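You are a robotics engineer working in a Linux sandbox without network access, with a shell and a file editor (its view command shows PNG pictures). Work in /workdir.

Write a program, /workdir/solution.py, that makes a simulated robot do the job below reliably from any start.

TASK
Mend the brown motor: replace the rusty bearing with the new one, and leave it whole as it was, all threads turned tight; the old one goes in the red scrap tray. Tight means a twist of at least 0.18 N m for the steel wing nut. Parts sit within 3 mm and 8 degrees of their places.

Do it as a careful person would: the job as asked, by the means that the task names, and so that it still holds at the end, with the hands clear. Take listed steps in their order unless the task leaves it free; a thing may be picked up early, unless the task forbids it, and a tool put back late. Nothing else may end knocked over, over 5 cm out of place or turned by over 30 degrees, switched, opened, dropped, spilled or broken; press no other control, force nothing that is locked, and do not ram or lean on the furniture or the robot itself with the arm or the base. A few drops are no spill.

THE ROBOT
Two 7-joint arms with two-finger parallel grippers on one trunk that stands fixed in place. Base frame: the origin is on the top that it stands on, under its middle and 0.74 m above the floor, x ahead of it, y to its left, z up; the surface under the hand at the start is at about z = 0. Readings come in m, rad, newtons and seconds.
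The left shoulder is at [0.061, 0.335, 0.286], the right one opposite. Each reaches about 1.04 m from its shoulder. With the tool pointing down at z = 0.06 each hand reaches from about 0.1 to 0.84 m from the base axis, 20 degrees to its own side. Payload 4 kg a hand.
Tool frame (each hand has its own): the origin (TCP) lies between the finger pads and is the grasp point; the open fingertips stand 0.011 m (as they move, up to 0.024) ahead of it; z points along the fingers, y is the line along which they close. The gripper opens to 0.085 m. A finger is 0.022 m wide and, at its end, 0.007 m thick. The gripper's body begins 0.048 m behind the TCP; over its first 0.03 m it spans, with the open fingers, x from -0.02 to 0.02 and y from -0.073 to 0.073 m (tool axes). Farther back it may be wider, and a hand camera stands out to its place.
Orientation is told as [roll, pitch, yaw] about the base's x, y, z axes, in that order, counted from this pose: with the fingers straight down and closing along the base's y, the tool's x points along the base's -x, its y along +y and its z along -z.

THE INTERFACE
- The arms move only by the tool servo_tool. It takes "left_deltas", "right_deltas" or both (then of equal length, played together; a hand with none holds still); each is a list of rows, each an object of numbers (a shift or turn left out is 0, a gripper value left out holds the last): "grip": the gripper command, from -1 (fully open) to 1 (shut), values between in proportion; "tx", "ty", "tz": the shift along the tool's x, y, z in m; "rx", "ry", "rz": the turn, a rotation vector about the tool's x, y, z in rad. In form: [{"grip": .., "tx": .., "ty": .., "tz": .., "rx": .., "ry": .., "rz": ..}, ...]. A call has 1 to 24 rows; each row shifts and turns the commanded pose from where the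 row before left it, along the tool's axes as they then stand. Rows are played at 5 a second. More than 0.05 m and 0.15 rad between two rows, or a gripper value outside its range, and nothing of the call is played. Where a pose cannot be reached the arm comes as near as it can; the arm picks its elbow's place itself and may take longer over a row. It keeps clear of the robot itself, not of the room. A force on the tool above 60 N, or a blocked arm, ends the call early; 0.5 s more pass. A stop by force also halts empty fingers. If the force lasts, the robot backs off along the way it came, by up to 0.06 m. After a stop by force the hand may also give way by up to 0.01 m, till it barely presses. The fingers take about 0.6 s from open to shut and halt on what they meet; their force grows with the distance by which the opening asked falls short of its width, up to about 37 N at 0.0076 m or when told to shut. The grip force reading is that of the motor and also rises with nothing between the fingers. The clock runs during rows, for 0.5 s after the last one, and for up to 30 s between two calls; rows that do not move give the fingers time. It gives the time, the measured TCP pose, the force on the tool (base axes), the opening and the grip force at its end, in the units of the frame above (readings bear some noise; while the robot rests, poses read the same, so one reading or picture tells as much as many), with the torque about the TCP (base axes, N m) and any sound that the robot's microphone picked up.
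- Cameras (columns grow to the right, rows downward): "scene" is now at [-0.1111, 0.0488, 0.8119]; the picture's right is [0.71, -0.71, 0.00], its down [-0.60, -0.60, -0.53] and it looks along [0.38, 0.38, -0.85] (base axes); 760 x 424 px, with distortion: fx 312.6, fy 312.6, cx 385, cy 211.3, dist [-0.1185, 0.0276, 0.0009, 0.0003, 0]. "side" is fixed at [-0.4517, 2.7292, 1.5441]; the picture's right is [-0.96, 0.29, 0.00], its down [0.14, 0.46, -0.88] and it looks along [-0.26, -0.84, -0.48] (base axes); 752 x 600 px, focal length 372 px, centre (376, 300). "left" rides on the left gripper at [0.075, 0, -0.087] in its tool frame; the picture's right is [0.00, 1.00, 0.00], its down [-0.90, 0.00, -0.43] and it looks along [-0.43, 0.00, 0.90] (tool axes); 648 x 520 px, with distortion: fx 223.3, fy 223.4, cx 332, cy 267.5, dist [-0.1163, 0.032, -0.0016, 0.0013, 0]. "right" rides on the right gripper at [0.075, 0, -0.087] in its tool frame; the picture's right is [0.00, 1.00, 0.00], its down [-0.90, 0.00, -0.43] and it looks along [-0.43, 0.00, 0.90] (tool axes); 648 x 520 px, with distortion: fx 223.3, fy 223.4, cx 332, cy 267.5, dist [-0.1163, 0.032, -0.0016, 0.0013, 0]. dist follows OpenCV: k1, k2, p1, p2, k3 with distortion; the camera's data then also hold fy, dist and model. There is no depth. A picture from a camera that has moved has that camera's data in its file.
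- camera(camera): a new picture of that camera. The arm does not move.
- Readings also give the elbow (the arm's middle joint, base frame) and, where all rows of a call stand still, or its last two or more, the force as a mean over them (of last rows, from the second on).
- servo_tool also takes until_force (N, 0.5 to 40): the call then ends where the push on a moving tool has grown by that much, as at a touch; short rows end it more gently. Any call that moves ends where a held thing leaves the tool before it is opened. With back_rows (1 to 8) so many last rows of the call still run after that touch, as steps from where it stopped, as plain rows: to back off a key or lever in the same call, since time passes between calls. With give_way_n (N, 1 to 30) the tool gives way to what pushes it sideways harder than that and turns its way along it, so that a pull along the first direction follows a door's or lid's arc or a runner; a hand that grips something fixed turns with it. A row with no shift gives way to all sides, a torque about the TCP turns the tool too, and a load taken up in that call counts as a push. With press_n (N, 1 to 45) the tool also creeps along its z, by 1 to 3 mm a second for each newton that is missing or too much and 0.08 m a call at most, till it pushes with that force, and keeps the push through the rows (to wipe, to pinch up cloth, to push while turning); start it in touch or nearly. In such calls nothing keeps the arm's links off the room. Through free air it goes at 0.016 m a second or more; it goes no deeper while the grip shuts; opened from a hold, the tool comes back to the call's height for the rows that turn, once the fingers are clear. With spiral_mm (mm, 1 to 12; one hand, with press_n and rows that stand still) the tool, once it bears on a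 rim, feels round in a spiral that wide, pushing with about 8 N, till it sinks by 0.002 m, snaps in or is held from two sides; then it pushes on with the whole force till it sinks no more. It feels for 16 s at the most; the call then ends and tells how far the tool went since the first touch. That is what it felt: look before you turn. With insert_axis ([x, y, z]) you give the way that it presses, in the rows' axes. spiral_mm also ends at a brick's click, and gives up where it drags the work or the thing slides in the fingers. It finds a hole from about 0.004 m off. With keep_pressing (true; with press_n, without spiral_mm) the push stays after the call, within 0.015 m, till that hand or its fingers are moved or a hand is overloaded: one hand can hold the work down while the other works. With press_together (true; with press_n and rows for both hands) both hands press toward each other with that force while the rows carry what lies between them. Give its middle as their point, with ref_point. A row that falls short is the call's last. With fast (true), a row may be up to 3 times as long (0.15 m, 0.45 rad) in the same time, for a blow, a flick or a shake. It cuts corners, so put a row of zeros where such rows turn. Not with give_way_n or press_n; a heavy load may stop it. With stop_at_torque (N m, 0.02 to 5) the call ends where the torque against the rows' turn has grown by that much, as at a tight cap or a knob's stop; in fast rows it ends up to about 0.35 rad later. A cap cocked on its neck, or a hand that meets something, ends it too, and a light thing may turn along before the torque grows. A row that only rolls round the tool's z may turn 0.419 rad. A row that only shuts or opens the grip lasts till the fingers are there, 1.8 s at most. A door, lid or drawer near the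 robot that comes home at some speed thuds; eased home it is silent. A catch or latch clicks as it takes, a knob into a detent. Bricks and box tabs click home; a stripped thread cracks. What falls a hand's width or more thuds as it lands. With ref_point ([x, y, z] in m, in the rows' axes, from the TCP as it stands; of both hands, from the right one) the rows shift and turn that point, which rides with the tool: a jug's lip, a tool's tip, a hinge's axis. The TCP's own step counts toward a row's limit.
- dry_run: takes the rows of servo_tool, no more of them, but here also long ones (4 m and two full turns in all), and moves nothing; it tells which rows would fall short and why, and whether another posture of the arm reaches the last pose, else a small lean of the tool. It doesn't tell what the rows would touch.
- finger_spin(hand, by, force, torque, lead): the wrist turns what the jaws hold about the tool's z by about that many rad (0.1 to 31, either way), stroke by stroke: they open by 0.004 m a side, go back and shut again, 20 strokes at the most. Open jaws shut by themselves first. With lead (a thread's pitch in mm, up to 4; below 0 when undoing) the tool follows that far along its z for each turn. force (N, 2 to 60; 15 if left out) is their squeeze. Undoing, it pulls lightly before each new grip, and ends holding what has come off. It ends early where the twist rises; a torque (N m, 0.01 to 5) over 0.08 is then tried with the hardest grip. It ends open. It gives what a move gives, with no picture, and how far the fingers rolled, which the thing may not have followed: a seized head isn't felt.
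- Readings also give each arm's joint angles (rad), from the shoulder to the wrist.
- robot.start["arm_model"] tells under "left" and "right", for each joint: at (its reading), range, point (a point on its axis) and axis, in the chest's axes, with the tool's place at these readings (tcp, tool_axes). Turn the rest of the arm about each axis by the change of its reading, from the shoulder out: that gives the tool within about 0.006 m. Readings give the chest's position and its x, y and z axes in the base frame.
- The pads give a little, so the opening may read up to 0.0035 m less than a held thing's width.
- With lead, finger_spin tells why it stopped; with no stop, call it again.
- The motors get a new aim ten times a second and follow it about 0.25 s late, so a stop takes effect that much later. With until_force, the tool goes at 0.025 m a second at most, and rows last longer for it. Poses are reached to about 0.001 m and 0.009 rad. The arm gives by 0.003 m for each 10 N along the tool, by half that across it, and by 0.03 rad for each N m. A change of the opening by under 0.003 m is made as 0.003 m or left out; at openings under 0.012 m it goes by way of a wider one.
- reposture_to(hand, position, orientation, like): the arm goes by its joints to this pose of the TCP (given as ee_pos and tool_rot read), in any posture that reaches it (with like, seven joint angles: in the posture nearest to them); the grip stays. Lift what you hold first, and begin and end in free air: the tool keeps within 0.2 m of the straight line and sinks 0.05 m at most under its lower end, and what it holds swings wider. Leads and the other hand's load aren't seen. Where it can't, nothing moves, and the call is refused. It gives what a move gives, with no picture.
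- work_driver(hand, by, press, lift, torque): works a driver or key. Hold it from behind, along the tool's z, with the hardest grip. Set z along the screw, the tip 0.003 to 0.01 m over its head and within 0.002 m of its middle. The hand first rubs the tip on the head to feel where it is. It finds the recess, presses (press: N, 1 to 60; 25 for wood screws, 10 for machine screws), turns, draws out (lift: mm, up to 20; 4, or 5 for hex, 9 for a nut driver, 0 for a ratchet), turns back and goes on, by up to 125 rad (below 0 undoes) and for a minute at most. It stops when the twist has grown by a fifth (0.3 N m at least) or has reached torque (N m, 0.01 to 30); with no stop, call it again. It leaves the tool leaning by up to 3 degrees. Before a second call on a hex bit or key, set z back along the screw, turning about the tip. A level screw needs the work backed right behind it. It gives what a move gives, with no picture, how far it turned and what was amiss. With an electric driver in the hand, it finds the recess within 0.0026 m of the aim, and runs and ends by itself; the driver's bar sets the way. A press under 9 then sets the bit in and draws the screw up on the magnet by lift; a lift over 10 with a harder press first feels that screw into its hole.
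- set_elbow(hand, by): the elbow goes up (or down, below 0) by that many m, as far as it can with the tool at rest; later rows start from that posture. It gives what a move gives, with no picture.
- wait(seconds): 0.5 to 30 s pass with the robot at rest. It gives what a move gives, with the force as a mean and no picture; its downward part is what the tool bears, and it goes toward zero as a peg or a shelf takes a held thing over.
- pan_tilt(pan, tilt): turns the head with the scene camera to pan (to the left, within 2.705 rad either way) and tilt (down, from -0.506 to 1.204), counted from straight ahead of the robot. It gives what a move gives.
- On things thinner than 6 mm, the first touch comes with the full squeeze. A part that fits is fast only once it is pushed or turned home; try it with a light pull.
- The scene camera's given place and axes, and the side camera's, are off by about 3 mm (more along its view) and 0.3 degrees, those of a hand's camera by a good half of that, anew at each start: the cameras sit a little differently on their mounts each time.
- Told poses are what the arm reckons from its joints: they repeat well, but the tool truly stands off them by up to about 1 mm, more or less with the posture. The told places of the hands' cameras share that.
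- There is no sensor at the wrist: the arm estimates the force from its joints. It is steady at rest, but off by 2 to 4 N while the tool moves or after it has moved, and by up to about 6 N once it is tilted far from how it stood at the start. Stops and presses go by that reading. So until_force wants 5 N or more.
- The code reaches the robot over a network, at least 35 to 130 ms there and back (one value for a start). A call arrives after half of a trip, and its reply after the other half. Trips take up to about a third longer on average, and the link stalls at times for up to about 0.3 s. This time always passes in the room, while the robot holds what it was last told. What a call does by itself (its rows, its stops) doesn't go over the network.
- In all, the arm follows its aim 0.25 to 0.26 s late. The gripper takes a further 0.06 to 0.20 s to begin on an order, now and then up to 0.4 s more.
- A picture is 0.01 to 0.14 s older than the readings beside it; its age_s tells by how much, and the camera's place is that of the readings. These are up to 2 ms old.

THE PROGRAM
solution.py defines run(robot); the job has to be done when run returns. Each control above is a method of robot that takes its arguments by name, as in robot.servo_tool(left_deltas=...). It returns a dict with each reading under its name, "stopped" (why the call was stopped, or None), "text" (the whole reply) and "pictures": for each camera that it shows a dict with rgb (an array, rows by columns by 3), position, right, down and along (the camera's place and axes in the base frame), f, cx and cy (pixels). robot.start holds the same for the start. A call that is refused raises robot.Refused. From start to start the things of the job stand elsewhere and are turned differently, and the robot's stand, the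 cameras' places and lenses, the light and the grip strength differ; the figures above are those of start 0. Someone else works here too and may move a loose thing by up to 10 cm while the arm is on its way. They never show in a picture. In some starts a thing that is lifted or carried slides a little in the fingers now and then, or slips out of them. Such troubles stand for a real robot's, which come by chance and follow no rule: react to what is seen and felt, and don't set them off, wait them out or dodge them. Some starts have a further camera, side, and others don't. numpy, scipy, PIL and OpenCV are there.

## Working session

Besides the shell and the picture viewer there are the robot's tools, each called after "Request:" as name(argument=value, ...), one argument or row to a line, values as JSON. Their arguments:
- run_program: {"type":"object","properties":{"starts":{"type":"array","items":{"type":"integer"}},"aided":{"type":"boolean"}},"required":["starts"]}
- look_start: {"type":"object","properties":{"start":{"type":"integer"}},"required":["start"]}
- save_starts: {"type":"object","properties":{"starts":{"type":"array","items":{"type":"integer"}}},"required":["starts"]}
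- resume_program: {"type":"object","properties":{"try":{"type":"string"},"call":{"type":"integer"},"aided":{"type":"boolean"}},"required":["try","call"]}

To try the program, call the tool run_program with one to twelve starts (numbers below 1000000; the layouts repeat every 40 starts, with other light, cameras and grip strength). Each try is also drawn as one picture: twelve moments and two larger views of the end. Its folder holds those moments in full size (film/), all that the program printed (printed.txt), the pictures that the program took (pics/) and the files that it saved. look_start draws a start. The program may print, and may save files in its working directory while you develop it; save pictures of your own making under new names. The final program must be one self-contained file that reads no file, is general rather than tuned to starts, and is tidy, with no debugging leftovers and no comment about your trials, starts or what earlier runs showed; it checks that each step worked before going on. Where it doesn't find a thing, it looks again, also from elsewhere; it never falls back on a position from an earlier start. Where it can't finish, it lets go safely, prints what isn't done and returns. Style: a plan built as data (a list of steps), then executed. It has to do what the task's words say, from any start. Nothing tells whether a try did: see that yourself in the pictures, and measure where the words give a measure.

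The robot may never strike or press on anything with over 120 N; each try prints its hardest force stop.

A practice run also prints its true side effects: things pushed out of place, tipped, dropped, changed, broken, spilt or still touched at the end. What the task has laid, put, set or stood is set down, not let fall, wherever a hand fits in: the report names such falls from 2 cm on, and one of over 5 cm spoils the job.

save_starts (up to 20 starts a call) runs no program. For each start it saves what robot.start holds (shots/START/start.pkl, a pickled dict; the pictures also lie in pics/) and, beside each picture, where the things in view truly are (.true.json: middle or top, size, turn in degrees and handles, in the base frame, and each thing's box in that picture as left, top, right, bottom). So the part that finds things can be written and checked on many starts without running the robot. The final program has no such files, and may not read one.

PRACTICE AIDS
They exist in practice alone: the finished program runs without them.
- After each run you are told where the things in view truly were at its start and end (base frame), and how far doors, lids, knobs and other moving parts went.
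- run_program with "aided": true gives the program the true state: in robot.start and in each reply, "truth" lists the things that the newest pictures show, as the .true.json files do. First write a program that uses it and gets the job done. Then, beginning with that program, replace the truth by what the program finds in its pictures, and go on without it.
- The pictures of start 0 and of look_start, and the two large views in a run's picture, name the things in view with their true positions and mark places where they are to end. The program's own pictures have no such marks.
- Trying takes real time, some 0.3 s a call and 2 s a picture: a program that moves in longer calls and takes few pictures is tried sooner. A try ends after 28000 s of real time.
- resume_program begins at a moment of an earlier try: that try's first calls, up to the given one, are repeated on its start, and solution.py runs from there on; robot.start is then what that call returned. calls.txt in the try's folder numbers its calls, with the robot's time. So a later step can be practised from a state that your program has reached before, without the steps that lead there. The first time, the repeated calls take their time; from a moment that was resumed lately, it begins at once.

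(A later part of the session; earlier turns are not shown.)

```bash
cd /workdir && sed -n 380,860p src/c_job.py
```

```text
        return free

    def lift_off(self, part):
        if not self.comes_free(0.006):
            self.open_up()
            raise Setback(f"the {part.name} is held fast")

    def take(self, part):
        pose = self.make_ready(part)
        self.close_on(part, pose, self.grip_yaw(part, pose))
        self.lift_off(part)

    def lay_down(self, spot, yaw):
        """Lower the load onto a spot till it bears, and let go."""
        hand, kind = self.hand, self.load.kind
        place = spot + self.hang * UP
        droop = kind.radius * np.sin(tilt_of(hand.axes_for(place, yaw) @ self.load_pose.axis))
        self.travel(place + (droop + 0.018) * UP, yaw, hand.axes_for(place, yaw))
        if apart(hand.place, place) > 0.006:
            raise Setback("the arm does not get to its place")
        touched = hand.feel_down(place[2] - 0.012, 0.002, within=droop + 0.017)
        self.check_load()
        if not touched or hand.place[2] > place[2] + droop + 0.014:
            raise Setback(f"the {self.load.name} does not come to rest on its spot")
        part = self.load
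        self.open_up()
        part.foot = np.array(spot)

    def park(self):
        """Lay the load on the board, where one spot is kept for the cover."""
        if self.load.kind is COVER:
            return self.lay_down(self.cover_spot, self.home)
        kept = [(self.cover_spot, COVER.radius)] if self.on_motor(self.parts["cover"].foot) else []
        self.lay_down(self.free_spot(self.load, kept), self.home)

    # ---- parts that lie awkwardly

    def make_ready(self, part):
        """Find a part, and see to it that it stands upright with room for the fingers."""
        for _ in range(7):
            pose = self.locate(part)
            if self.by_flange(part, pose.foot):
                self.draw_out(part, pose)
            elif tilt_of(pose.axis) > FALLEN:
                self.stand_up(part, pose)
            elif part.kind is NUT and self.hemmed_in(part, pose):
                self.pinch(part, pose, self.roomiest_yaw(part, pose, NUT.shape.width + 0.012))
                self.lift_off(part)
                self.park()
            else:
                return pose
        raise Setback(f"the {part.name} cannot be got upright and in the open")

    def hemmed_in(self, nut, pose):
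        return self.finger_room(nut, pose.foot, self.grip_yaw(nut, pose), 0.012) == 0

    def pinch(self, part, pose, yaw, lean=0.0, aside=0.0):
        """Take a part by its waist with the corners of the fingertips, coming down aside of it if need be."""
        hand, kind = self.hand, part.kind
        floor = shape_middle(kind, pose)[2]
        waist = pose.foot + kind.shape.waist * pose.axis
        side = np.copysign(Hand.FINGER_WIDTH / 2, lean)
        corner = at_height(waist - polar(side * (1 - abs(lean) / 0.7), yaw), max(floor - 0.0005, waist[2] - 0.012))
        axes = hand.axes_for(waist, yaw, lean)
        place = corner - axes @ [side, 0, hand.tip_at(kind.shape.width)]
        gap = kind.shape.width + 0.014
        hand.grip(gap)
        start = place + aside - 0.06 * axes[:, 2]
        hand.settle(start, self.travel(start, yaw, axes))
        hand.feel_toward(place + aside - 0.008 * axes[:, 2], 0.005, force=8, within=0)
        if not hand.feel_toward(place + aside, 0.002, force=8, within=0.002):
            hand.feel_toward(place, 0.0015, force=7)
        hand.grip(kind.squeeze)
        if hand.opening < kind.squeeze + 0.002:
            hand.grip(gap)
            hand.play(hand.rows_through([(start, axes)], 0.015))
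            raise Setback(f"the fingers missed the {part.name}")
        self.note_load(part, Pose(at_height(waist, floor), UP, 0), kind.squeeze + 0.002)

    def draw_out(self, part, pose):
        """Reach in under the flange, draw a part out and lay it in the open."""
        hand, outward = self.hand, way(self.motor, pose.foot)
        yaw = nearest_alike(angle_of(outward), self.home, 2 * np.pi)
        if abs(yaw - self.home) > 2.2:
            yaw = nearest_alike(yaw, self.home, np.pi)
        way_out = (MOTOR_RADIUS + 0.015 - apart(pose.foot, self.motor)) * outward
        self.pinch(part, pose, yaw, -0.5 * polar(1, yaw) @ outward, way_out)
        lifted = hand.aim + 0.003 * UP
        clear = lifted + way_out + part.kind.radius * outward
        hand.go(hand.rows_through([(lifted, hand.aim_axes), (clear, hand.aim_axes)], 0.005))
        self.park()

    def tipping_room(self, room, spots, yaw):
        """What is to spare, of room and of reach, for the hand to lean both ways over spots."""
        board, hand = self.board, self.hand
        line = np.stack([spots + polar(out, yaw) for out in np.linspace(-0.12, 0.15, 10)])
        spare = [board.read(room, line).min(0) - 0.045, board.inset(line).min(0) + 0.03, board.inset(spots) - 0.07]
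        spare += [hand.spare_reach(spots + 0.03 * UP + hand.back_for(yaw, lean)) - 0.02 for lean in (TIP_IN, TIP_OUT)]
        return np.minimum(np.min(spare, 0), 0.02)

    def tipping_place(self, part, foot, own_yaws):
        """A spot and a yaw for tipping a part: its own, if those will do."""
        hand, spots = self.hand, self.board.points[::5, ::5].reshape(-1, 3)
        self.look_over_board()
        room = self.board.room(self.discs(part), but=(foot, part.kind.radius + 0.015))
        choices = [(self.tipping_room(room, foot, yaw) + 0.025, foot, yaw)
                   for yaw in own_yaws if abs(yaw - self.home) < 1.8]
        for yaw in self.home + np.arange(-1.6, 1.61, 0.2):
            merit = self.tipping_room(room, spots, yaw) - 0.02 * apart(spots, foot)
            choices.append((merit.max(), spots[merit.argmax()], yaw))
        for merit, spot, yaw in sorted(choices, key=lambda choice: -choice[0]):
            low = at_height(spot, BOARD_TOP + 0.02)
            if merit > -0.03 and hand.reaches([(low, hand.axes_for(low, yaw, lean)) for lean in (0, TIP_IN, TIP_OUT)]):
                return spot, yaw
        raise Setback(f"there is no room to stand the {part.name} up")

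    def stand_up(self, part, pose):
        """Tip a fallen part toward upright, or first carry it to where there is room for that."""
        hand, period = self.hand, np.pi if part.kind.shape.reversible else 2 * np.pi
        own_yaw = nearest_alike(pose.heading + np.pi, self.home, period)
        spot, yaw = self.tipping_place(part, pose.foot, own_yaw + period * np.array([-1, 0, 1]))
        if spot is not pose.foot:
            flip = np.pi * (abs(own_yaw - self.home) > WRIST_SWING)
            self.pinch(part, pose, self.wrist_allows(own_yaw + flip))
            return self.lay_down(spot, self.wrist_allows(yaw + flip))
        share = min(tilt_of(pose.axis) / (TIP_IN - TIP_OUT), 1)
        self.pinch(part, pose, yaw, share * TIP_IN)
        hand.rise_to(BOARD_TOP + 0.06, 0.012)
        hand.settle(hand.aim, hand.axes_for(hand.aim, yaw, share * TIP_OUT))
        if not hand.feel_down(BOARD_TOP + 0.01, 0.002, within=0):
            raise Setback(f"the {part.name} does not come down on the board")
        self.open_up()

    # ---- the steps

    def survey(self):
        """Find the motor, calibrate the camera on it, and map the board."""
        hand = self.hand
        start = hand.place
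        for shift in [np.zeros(3)] + list(polar(0.15, self.home + np.pi + np.array([0, 1.3, -1.3]))):
            self.travel(at_height(start + shift, max(start[2], 0.3)), self.home)
            view = hand.view()
            self.motor, gains = find_motor(view, view.place, 0.35)
            if self.motor is not None:
                break
        else:
            raise Setback("the motor is not to be found")
        hand.gains = hand.gains * gains
        views = [self.look_down(self.motor, 0.3)]
        self.home = hand.middle_yaw
        for turn in (-2.35, -0.8, 0.8, 2.35):
            self.travel(at_height(self.motor, LOOK_HEIGHT), self.home + turn)
            views.append(hand.view())
        views.append(self.look_down(self.motor))
        mount, self.motor, miss = fit_mount(views, at_height(self.motor, COVER.seat), hand.mount)
        if miss > 0.6:
            raise Setback("the views of the motor do not agree")
        hand.mount = mount
        self.board = Board(self.motor, views)
        self.measure_studs(views[-1], STUD_OR_NUT_BANDS, NUT.seat + NUT.face)
        for part in self.parts.values():
            if part.kind is not NEW_BEARING:
                part.foot = at_height(self.motor, part.kind.seat)
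        for index, name in enumerate(NUT_NAMES):
            self.parts[name].foot = at_height(self.stud(index), NUT.seat)
        self.map_board()

    def map_board(self):
        self.look_over_board()
        self.cover_spot = self.free_spot(self.parts["cover"])

    def clear_cover_spot(self):
        for part in self.parts.values():
            if part.foot is not None and apart(part.foot, self.cover_spot) < COVER.radius + part.kind.radius:
                self.take_off(part.name)
        self.map_board()

    def take_off(self, name):
        part = self.parts[name]
        self.take(part)
        self.park()
        if self.on_motor(self.locate(part).foot):
            raise Setback(f"the {name} is still on the motor")

    def scrap(self, name):
        part = self.parts[name]
        self.locate_tray()
        self.take(part)
        outward = way(self.hand.shoulder, self.tray)
        yaw = nearest_alike(angle_of(outward), self.home, np.pi)
        self.travel(at_height(self.tray, 0.16) + 0.03 * polar(1, yaw), yaw)
        tray = find_tray(self.hand.view(), self.tray, 0.2)
        if tray is None:
            self.locate_tray()
        self.tray = self.tray if tray is None else tray
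        self.lay_down(self.tray + 0.008 * outward, yaw)
        view = self.locate_tray()
        seen = best_match([view], part.kind.bands, part.kind.face, self.tray, 0.04, 0.001)
        if seen.score < CLEAR_BANDS:
            raise Setback(f"the {name} is not to be seen in the tray")
        part.foot = seen.foot

    def take_level(self, part):
        """Take a part; if it leans in the fingers, lay it flat and take it again."""
        for _ in range(3):
            self.take(part)
            self.hand.rise_to(self.hand.place[2] + 0.02, 0.012)
            if self.inspect_load()[1]:
                return
            self.park()
        raise Setback(f"the {part.name} does not sit level in the fingers")

    def hold_over_shaft(self, yaw):
        """Bring the load's bore over the shaft and the cover's holes over the studs."""
        hand, kind = self.hand, self.load.kind
        high = at_height(self.motor, SHAFT_TOP + 0.012 + self.hang)
        self.travel(high, yaw)
        view, level = self.inspect_load()
        if not level:
            raise Setback(f"the {self.load.name} has shifted in the fingers")
        if kind is COVER:
            foot, axis = hand.place + hand.axes @ self.load_pose.foot, hand.axes @ self.load_pose.axis
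            holes, clearness = threefold_angle(view, HOLE_BANDS, foot + 0.0015 * axis, axis)
            if clearness < 0.05:
                raise Setback("the cover's holes are not to be seen")
            yaw = hand.yaw + nearest_alike(self.stud_angle - holes, 0, THIRD)
        else:
            self.measure_motor(view)
        axes = hand.axes_for(high, yaw)
        for height in (SHAFT_TOP + 0.012, kind.entry + 0.006):
            hand.settle(at_height(self.motor, height) - axes @ self.load_pose.foot, axes)

    def slide_home(self):
        """Lower the load along the shaft onto its seat, feeling for the way where it catches."""
        hand, kind = self.hand, self.load.kind
        yaw, nudges = hand.yaw, [0.012, -0.012, 0.024, -0.024, 0.038, -0.038]
        stages = [(kind.entry - 0.006, 0.002), (max(kind.seat, STUD_TOP) + 0.005, 0.005), (kind.seat - 0.008, 0.002)]
        for _ in range(9):
            for height, step in stages:
                if hand.place[2] > height + self.hang + 0.001 and hand.feel_down(height + self.hang, step):
                    break
            self.check_load()
            foot = self.load.foot[2]
            if foot < kind.seat + 0.003:
                return
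            if kind is COVER and abs(foot - STUD_TOP) < 0.004:
                if not nudges:
                    break
                hand.rise_to(STUD_TOP + 0.004 + self.hang)
                place = at_height(self.motor, STUD_TOP + 0.004)
                axes = hand.axes_for(hand.place, yaw + nudges.pop(0))
                hand.settle(place - axes @ self.load_pose.foot, axes)
            else:
                hand.feel_round()
                self.check_load()
                if self.load.foot[2] > foot - 0.002:
                    break
        raise Setback(f"the {self.load.name} does not go down onto its seat")

    def put_on(self, name):
        part = self.parts[name]
        if self.seated_as_seen(part):
            return
        if part.kind is COVER and part.foot[2] > BOARD_TOP + 0.005:
            self.take_off(name)
        view = self.look_down(self.motor)
        self.measure_motor(view)
        if part.kind is COVER:
            self.measure_studs(view, STUD_BANDS, STUD_TOP - 0.003)
        self.take_level(part)
        self.hold_over_shaft(self.wrist_allows(-part.turn))
        self.slide_home()
        self.open_up()
        if not self.seated_as_seen(part):
            raise Setback(f"the {name} is not on its seat")

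    def seated_as_seen(self, part):
        self.locate(part)
        return self.seated(part)

    def look_at_stud(self, nut):
        """A view from straight above a nut's stud, and the nut's pose if it sits on it."""
        view = self.look_down(self.motor)
        self.measure_motor(view)
        self.measure_studs(view, STUD_OR_NUT_BANDS, NUT.seat + NUT.face)
        height = np.clip(nut.foot[2], NUT.seat, NUT.seat + THREAD_LENGTH)
        stud = at_height(self.stud(NUT_NAMES.index(nut.name)), height)
        view = self.look_down(stud)
        pose = fit_shape(view, NUT, stud, 0.006, tilts=[0])
        return view, pose if pose.score > CLEAR_SHAPE and apart(pose.foot, stud) < 0.004 else None

    def grip_nut_on_stud(self, nut):
        """Take hold of a nut on its stud; give the yaw halfway through its strokes, or None if it is not there."""
        _, pose = self.look_at_stud(nut)
        if not pose:
            return None
        # The strokes end where the fingers open along the cover's dome, not toward it.
        easy = self.hand.middle_yaw
        middle = np.clip(nearest_alike(angle_of(way(self.motor, pose.foot)) + np.pi / 2, easy, np.pi), easy - 1, easy + 1)
        nut.foot = at_height(pose.foot, NUT.seat)       # should this grip miss, the next goes deeper
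        self.close_on(nut, pose, nearest_alike(pose.heading + np.pi / 2, middle, np.pi))
        nut.foot, self.load = pose.foot, None
        return middle

    def stroke(self, nut, turn, step=Hand.ROW_ROLL, **options):
        """Turn the held nut, counter-clockwise for a turn over zero; tell whether that was stopped."""
        hand, place, yaw = self.hand, self.hand.place, self.hand.yaw
        stopped = hand.play(hand.roll_rows(turn, step), **options)
        self.drift = at_height(hand.place - place, 0)
        nut.foot[2] += THREAD_PITCH * (hand.yaw - yaw) / (2 * np.pi)
        if abs(hand.opening - NUT.width) > 0.004:
            raise Setback(f"the fingers lost the {nut.name}")
        return stopped

    def regrip(self, nut, turn):
        """Go back over the wings and take hold anew, nearer to where the stud drew the hand."""
        hand, lift, eased = self.hand, 0.0205, 0.003
        height = max(min(nut.foot[2], NUT.seat + THREAD_LENGTH) + NUT.hang, OVER_FLANGE)
        along, across, _ = (hand.axes.T @ self.drift / 2).tolist()
        hand.go([hand.grip_row(NUT.gap), {"tx": along, "ty": across, "tz": -lift}] + hand.roll_rows(turn)
                + [{"tz": float(lift + hand.aim[2] - height - 2 * eased)}, {"tz": eased}, {"tz": eased}, {}, hand.grip_row(0)])

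    def unscrew(self, name):
        hand, nut = self.hand, self.parts[name]
        middle = self.grip_nut_on_stud(nut)
        if middle is None:
            return self.take_off_stray(nut)
        for _ in range(24):
            if self.stroke(nut, middle + np.pi / 2 - hand.yaw):
                raise Setback(hand.reading["stopped"])
            height = hand.place[2]
            if nut.foot[2] > NUT.seat + 0.8 * THREAD_LENGTH and self.comes_free(0.004):
                self.note_load(nut, Pose(hand.place - (height - NUT.seat - THREAD_LENGTH) * UP, UP, 0), NUT.width / 2)
                return self.park()
            self.regrip(nut, -np.pi)
        raise Setback(f"the {name} does not come off")

    def take_off_stray(self, nut):
        foot = self.locate(nut).foot
        if self.on_motor(foot):
            if apart(foot, self.stud(NUT_NAMES.index(nut.name))) < 0.004:
                raise Setback(f"the {nut.name} is still on its stud")
            self.take(nut)
            self.park()

    def set_on_stud(self, name):
        hand, nut = self.hand, self.parts[name]
        view, pose = self.look_at_stud(nut)
        if pose:
            nut.foot = at_height(pose.foot, NUT.seat + THREAD_LENGTH)
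            return
        stud = best_match([view], STUD_BANDS, 0, at_height(self.stud(NUT_NAMES.index(name)), STUD_TOP), 0.004, 0.0001)
        if stud.score < 0.06:
            raise Setback(f"the stud of the {name} is not to be seen")
        self.take(nut)
        axes = self.travel(stud.foot + (0.01 + self.hang) * UP, hand.yaw)
        for along, across in NUT_TRIES:
            hand.settle(stud.foot + 0.003 * UP + axes @ ([along, across, 0] - self.load_pose.foot), axes)
            hand.feel_down(NUT.seat + THREAD_LENGTH - 0.004 + self.hang, 0.0015, force=5)
            self.check_load()
            if abs(nut.foot[2] - NUT.seat - THREAD_LENGTH) < 0.003:
                self.open_up()
                nut.foot = at_height(stud.foot, NUT.seat + THREAD_LENGTH)
                return
            hand.rise_to(STUD_TOP + 0.003 + self.hang)
        raise Setback(f"the {name} does not go onto its stud")

    def tighten(self, name):
        hand, nut = self.hand, self.parts[name]
        middle = self.grip_nut_on_stud(nut)
        if middle is None:
            self.set_on_stud(name)
            raise Setback(f"the {name} was not on its stud")
        end = middle - np.pi / 2
        for _ in range(26):
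            step = Hand.ROW_ROLL if nut.foot[2] > NUT.seat + 0.001 else 0.14
            if self.stroke(nut, end - hand.yaw, step, stop_at_torque=0.33) or hand.twist > TIGHT_TWIST:
                if self.pull_tight(nut):
                    break
            if hand.yaw < end + 0.1:
                self.regrip(nut, np.pi)
        else:
            raise Setback(f"the {name} does not get tight")
        hand.grip(NUT.gap)
        hand.rise_to(hand.place[2] + 0.03, 0.015)
        if nut.foot[2] > NUT.seat + 0.0012:
            raise Setback(f"the {name} jams before it is down")
        nut.foot[2] = NUT.seat

    def pull_tight(self, nut):
        """Turn on in small steps till several readings agree that the nut is tight."""
        twists = [self.hand.twist]
        while len(twists) < 15 and self.hand.wrist < WRIST_SWING + 0.15:
            self.stroke(nut, -0.06)
            twists.append(self.hand.twist)
            if len(twists) >= 3 and np.mean(twists[-3:]) > TIGHT_TWIST:
                return True
            if len(twists) >= 5 and np.mean(twists) < 0.1:
                break
        return False

    def recover(self):
        """Get back to an empty hand, clear of the work."""
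        hand = self.hand
        hand.wait(0.5)
        self.check_load()
        if self.load:
            self.park()
        elif hand.place[2] < LOOK_HEIGHT:
            hand.grip(min(hand.opening + 0.012, Hand.FULL_OPENING))
            hand.go([{"tz": -0.0125}] * 4)
            hand.rise_to(LOOK_HEIGHT, 0.02)

    def withdraw(self):
        """Set down whatever is still held, and raise the hand clear."""
        hand = self.hand
        if self.load:
            hand.feel_down(self.hang - 0.005, 0.003, within=0)
            hand.play([hand.grip_row(max(self.load.kind.gap, hand.opening + 0.011))])
        hand.play(hand.rows_to_height(max(hand.aim[2], SURVEY_HEIGHT), 0.02))


# ------------------------------------------------------------------ the plan

NUT_NAMES = ["first wing nut", "second wing nut", "third wing nut"]
NUT_TRIES = 0.001 * np.array(sorted(product(range(-2, 3), repeat=2), key=np.linalg.norm)[:13])
PARTS = {"canopy": CANOPY, "cover": COVER, "rusty bearing": RUSTY_BEARING, "new bearing": NEW_BEARING,
         **{name: NUT for name in NUT_NAMES}}

Step = namedtuple("Step", "text action arguments")
PLAN = [
    Step("find the motor", Job.survey, ()),
    Step("take the canopy off", Job.take_off, ("canopy",)),
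    *[Step(f"take the {name} off", Job.unscrew, (name,)) for name in NUT_NAMES],
    Step("make room for the cover", Job.clear_cover_spot, ()),
    Step("take the cover off", Job.take_off, ("cover",)),
    Step("lay the rusty bearing in the red tray", Job.scrap, ("rusty bearing",)),
    Step("fit the new bearing", Job.put_on, ("new bearing",)),
    Step("put the cover back", Job.put_on, ("cover",)),
    *[step for name in NUT_NAMES for step in (
        Step(f"set the {name} on its stud", Job.set_on_stud, (name,)),
        Step(f"turn the {name} tight", Job.tighten, (name,)))],
    Step("put the canopy back", Job.put_on, ("canopy",)),
]
TRIES = 8


def carry_out(robot, job, step):
    """Try a step till it has worked; tell whether it has."""
    for _ in range(TRIES):
        try:
            step.action(job, *step.arguments)
            return True
        except (Setback, robot.Refused) as setback:
            print(f"{step.text}: {setback}")
        for _ in range(TRIES):
            try:
                job.recover()
                break
            except (Setback, robot.Refused) as setback:
                print(f"freeing the hand: {setback}")
        else:
            return False
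    return False


def run(robot):
    job = Job(robot)
    for index, step in enumerate(PLAN):
        if not carry_out(robot, job, step):
            print("Not done: " + "; ".join(left.text for left in PLAN[index:]) + ".")
            break
    else:
        print("The motor is mended.")
    job.withdraw()
```

```bash
cd /workdir && for f in runs/024_start*/log.txt; do echo "== $f"; grep -n -B4 '^>unwind' $f | cut -c1-150 | grep -v '^--' | grep -E 'unwind|STEP|#[0-9]+ [0-9]+s' | tail -8; done; cat src/z_dev.py; cat dev/chaos.py
```

```text
== runs/024_start15/log.txt
== runs/024_start28/log.txt
== runs/024_start32/log.txt
== runs/024_start35/log.txt
== runs/024_start36/log.txt
== runs/024_start37/log.txt
== runs/024_start38/log.txt
== runs/024_start39/log.txt


# ================= dev logging (not part of the final program)
import builtins, pickle, time, traceback, os
_log = open('log.txt', 'w')
_state = {'n': 0, 'pic': 0, 'truth': {}, 'job': None}
def _f(x):
    if isinstance(x, Pose): return f'P({_f(x.foot)} t{np.degrees(tilt_of(x.axis * np.sign(x.axis[2]))):.1f}@{np.degrees(np.arctan2(x.axis[1], x.axis[0])):.0f} s{x.score:.2f} h{np.degrees(x.heading):.0f})'
    if isinstance(x, Part): return x.name
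    if isinstance(x, Kind): return '.'
    if isinstance(x, View): return f'v{x.n}'
    if isinstance(x, np.ndarray) and x.shape == (3,): return '[' + ' '.join(f'{v*1e3:.1f}' for v in x) + ']'
    if isinstance(x, np.ndarray) and x.size > 6: return '.'
    if isinstance(x, (tuple, list)): return '(' + ' '.join(_f(v) for v in x) + ')' if len(x) < 7 and not (x and isinstance(x[0], (Band, Edge))) else '.'
    if isinstance(x, (float, np.floating)): return f'{x:.4f}'
    if callable(x): return '.'
    return str(x)
def log(*a): builtins.print(*a, file=_log, flush=True)
def print(*a):
    log('!!', *a); builtins.print(*[str(x)[:110] for x in a])
class _Proxy:
    def __init__(s, r): s.r = r; s.start = r.start; s.Refused = r.Refused; s.note(r.start)
    def note(s, rep):
        out = []
        tcp = np.array(rep['left_ee_pos'])
        for i, t in enumerate(rep.get('truth') or []):
            if 'centre' not in t or 'tilt' not in t or 'board' in t['name'] or 'coil' in t['name'] or 'shirt' in t['name']: continue
            c = np.array(t['centre']); key = t['name']
            L = _state['truth'].setdefault(key, [])
            if key == 'steel wing nut' and len(L) < 3 and all(np.linalg.norm(c - o[0]) > 0.03 for o in L) or not L:
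                L.append([c, t['tilt'], c - tcp, t['yaw']]); continue
            o = min(L, key=lambda o: min(np.linalg.norm(c - o[0]), np.linalg.norm(c - tcp - o[2]) + 0.001))
            moved = np.abs(c - o[0]).max() > 0.0011 or abs(t['tilt'] - o[1]) > 1.5
            relm = np.abs(c - tcp - o[2]).max() > 0.0016 or abs(t['tilt'] - o[1]) > 1.5
            if moved and relm or ('motor' in key and 'cover' not in key and abs(t['yaw'] - o[3]) > 0.5):
                out.append(f"{key.split()[0][:3]+key.split()[-1][:3]}{_f(c)}t{t['tilt']}y{t['yaw']:.0f} rel{_f(c - tcp)}")
            if moved or abs(t['yaw'] - o[3]) > 0.5: o[0], o[1], o[3] = c, t['tilt'], t['yaw']
            o[2] = c - tcp
        return ' T:' + ' '.join(out) if out else ''
    def __getattr__(s, name):
        def call(**kw):
            t0 = time.time()
            rep = _state['chaos'](s.r, name, kw) if 'chaos' in _state else getattr(s.r, name)(**kw)
            _state['n'] += 1
            if name == 'dry_run':
                log(f"  #{_state['n']} DRY {rep['text'][:150]!r}"); return rep
            if name == 'camera':
                _state['pic'] += 1
                h = _state['job'].hand
                rep = {**h.reading, **rep}
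                pic = dict(rep['pictures'][kw['camera']], tcp=rep['left_ee_pos'], rot=rep['left_tool_rot'], opening=rep['left_opening'], truth=rep.get('truth'), mount=h.mount, gains=h.gains)
                pic['png'] = cv2.imencode('.png', pic.pop('rgb'))[1]
                pickle.dump(pic, open(f"v{_state['pic']}.pkl", 'wb'))
                log(f"  #{_state['n']} PIC v{_state['pic']}" + s.note(rep))
                return rep
            if name == 'wait' and kw['seconds'] == 0.5:
                t = s.note(rep)
                if t: log(t)
                return rep
            rows = kw.get('left_deltas', [])
            opt = ' '.join(f'{k[:6]}={v}' for k, v in kw.items() if k != 'left_deltas')
            extra = [x[:90] for x in rep['text'].split('\n') if x and not x.startswith(('left_', 'right_', 'chest', 'head', 'time', 'pictures', 'left joints allow', 'stopped', 'truth', 'stops so far'))]
            st = rep['stopped'] or ''
            st = 'TOUCH' if 'changed by as much' in st else st[:90]
            r = rep['left_tool_rot']
            log(f"  #{_state['n']} {rep['time']:.0f}s {len(rows)}r {opt} {_f(np.array(rep['left_ee_pos']))} r{r[0]*1e3:.0f},{r[1]*1e3:.0f},{r[2]:.3f} F{rep['left_ft_force'][0]:.0f},{rep['left_ft_force'][1]:.0f},{rep['left_ft_force'][2]:.0f} M{rep['left_moment'][2]:.2f} o{rep['left_opening']*1e3:.1f} J{','.join(f'{a:.1f}' for a in np.array(rep['left_joint angles'])[[0, 1, 2, 6]])} {st} {extra or ''}" + s.note(rep))
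            return rep
        return call
def _wrap(owner, name, before=False):
    fn = owner[name] if isinstance(owner, dict) else getattr(owner, name)
    def w(*a, **k):
        args = ' '.join(_f(x) for x in a if not isinstance(x, (Job, Hand)))
        if before: log(f' >{name} {args}')
        r = fn(*a, **k)
        if not before: log(f' ={name} {args} -> {_f(r)}')
        return r
    if isinstance(owner, dict): owner[name] = w
    else: setattr(owner, name, w)
_vi = View.__init__
def _vinit(s, *a): _vi(s, *a); s.n = _state['pic']
View.__init__ = _vinit
for _n in ('fit_edges', 'best_match', 'fit_mount', 'threefold_angle', 'fit_shape', 'find_tray', 'match_leaning'): _wrap(globals(), _n)
for _n in ('free_spot', 'grip_yaw', 'comes_free', 'hemmed_in'): _wrap(Job, _n)
for _n in ('close_on', 'lay_down', 'locate', 'hold_over_shaft', 'slide_home', 'recover', 'pull_tight', 'pinch', 'stand_up', 'draw_out'): _wrap(Job, _n, True)
_wrap(Hand, 'settle', True); _wrap(Hand, 'unwind', True)
_ji = Job.__init__
def _jinit(s, robot): _ji(s, robot); _state['job'] = s
Job.__init__ = _jinit
_co = carry_out
def carry_out(robot, job, step):
    log(f"STEP {step.text} at call {_state['n']} cpu {time.process_time():.0f}")
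    st = {k: v for k, v in job.__dict__.items() if k not in ('hand', 'board', 'parts', 'load', 'load_pose')}
    st.update(feet={n: p.foot for n, p in job.parts.items()}, mount=job.hand.mount, gains=job.hand.gains, easy=job.hand.easy_yaw, board=job.board and job.board.__dict__['angle'], call=_state['n'])
    pickle.dump(st, open(f'state{PLAN.index(step)}.pkl', 'wb'))
    return _co(robot, job, step)
_run = run
def run(robot):
    t0 = time.time()
    try: _run(_Proxy(robot))
    except Exception:
        log(traceback.format_exc()); builtins.print(traceback.format_exc()[-500:])
    log('real', time.time() - t0)


# ---- dev: let carried parts fall at random moments, to exercise the recovery
_rng = np.random.default_rng(int.from_bytes(os.urandom(4), 'little'))
_c = {'load': None, 'left': None, 'count': 0, 'done': set()}
_P = {'cover': 0.3, 'canopy': 0.4, 'rusty': 0.6, 'new': 0.6, 'nut': 0.35}
def _chaos(r, name, kw):
    job = _state['job']; load = job and job.load
    if load is not _c['load']:
        _c['load'], _c['left'] = load, None
        if load:
            key = (load.name, job.on_motor(load.foot))
            p = [v for k, v in _P.items() if k in load.name][0]
            if key not in _c['done'] and _c['count'] < 5 and _rng.random() < p:
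                _c['left'] = int(_rng.integers(7, 20) if key[1] else _rng.integers(8, 30))
            _c['done'].add(key)
    rows = kw.get('left_deltas')
    if name != 'servo_tool' or _c['left'] is None or len(kw) > 1 or any('grip' in x for x in rows):
        return getattr(r, name)(**kw)
    if _c['left'] >= len(rows):
        _c['left'] -= len(rows); return r.servo_tool(**kw)
    k = _c['left']; _c['left'] = None; _c['count'] += 1
    new = [dict(x) for x in rows[:k + 3]]
    new[k].update(job.hand.grip_row(job.hand.opening + 0.006))
    r.servo_tool(left_deltas=new); _state['n'] += 1
    rep = dict(r.servo_tool(left_deltas=[job.hand.grip_row(load.kind.squeeze)]))
    rep['stopped'] = 'CHAOS: the held thing left the tool'
    log('CHAOS', load.name, 'row', k, _f(np.array(rep['left_ee_pos'])))
    return rep
_state['chaos'] = _chaos
```

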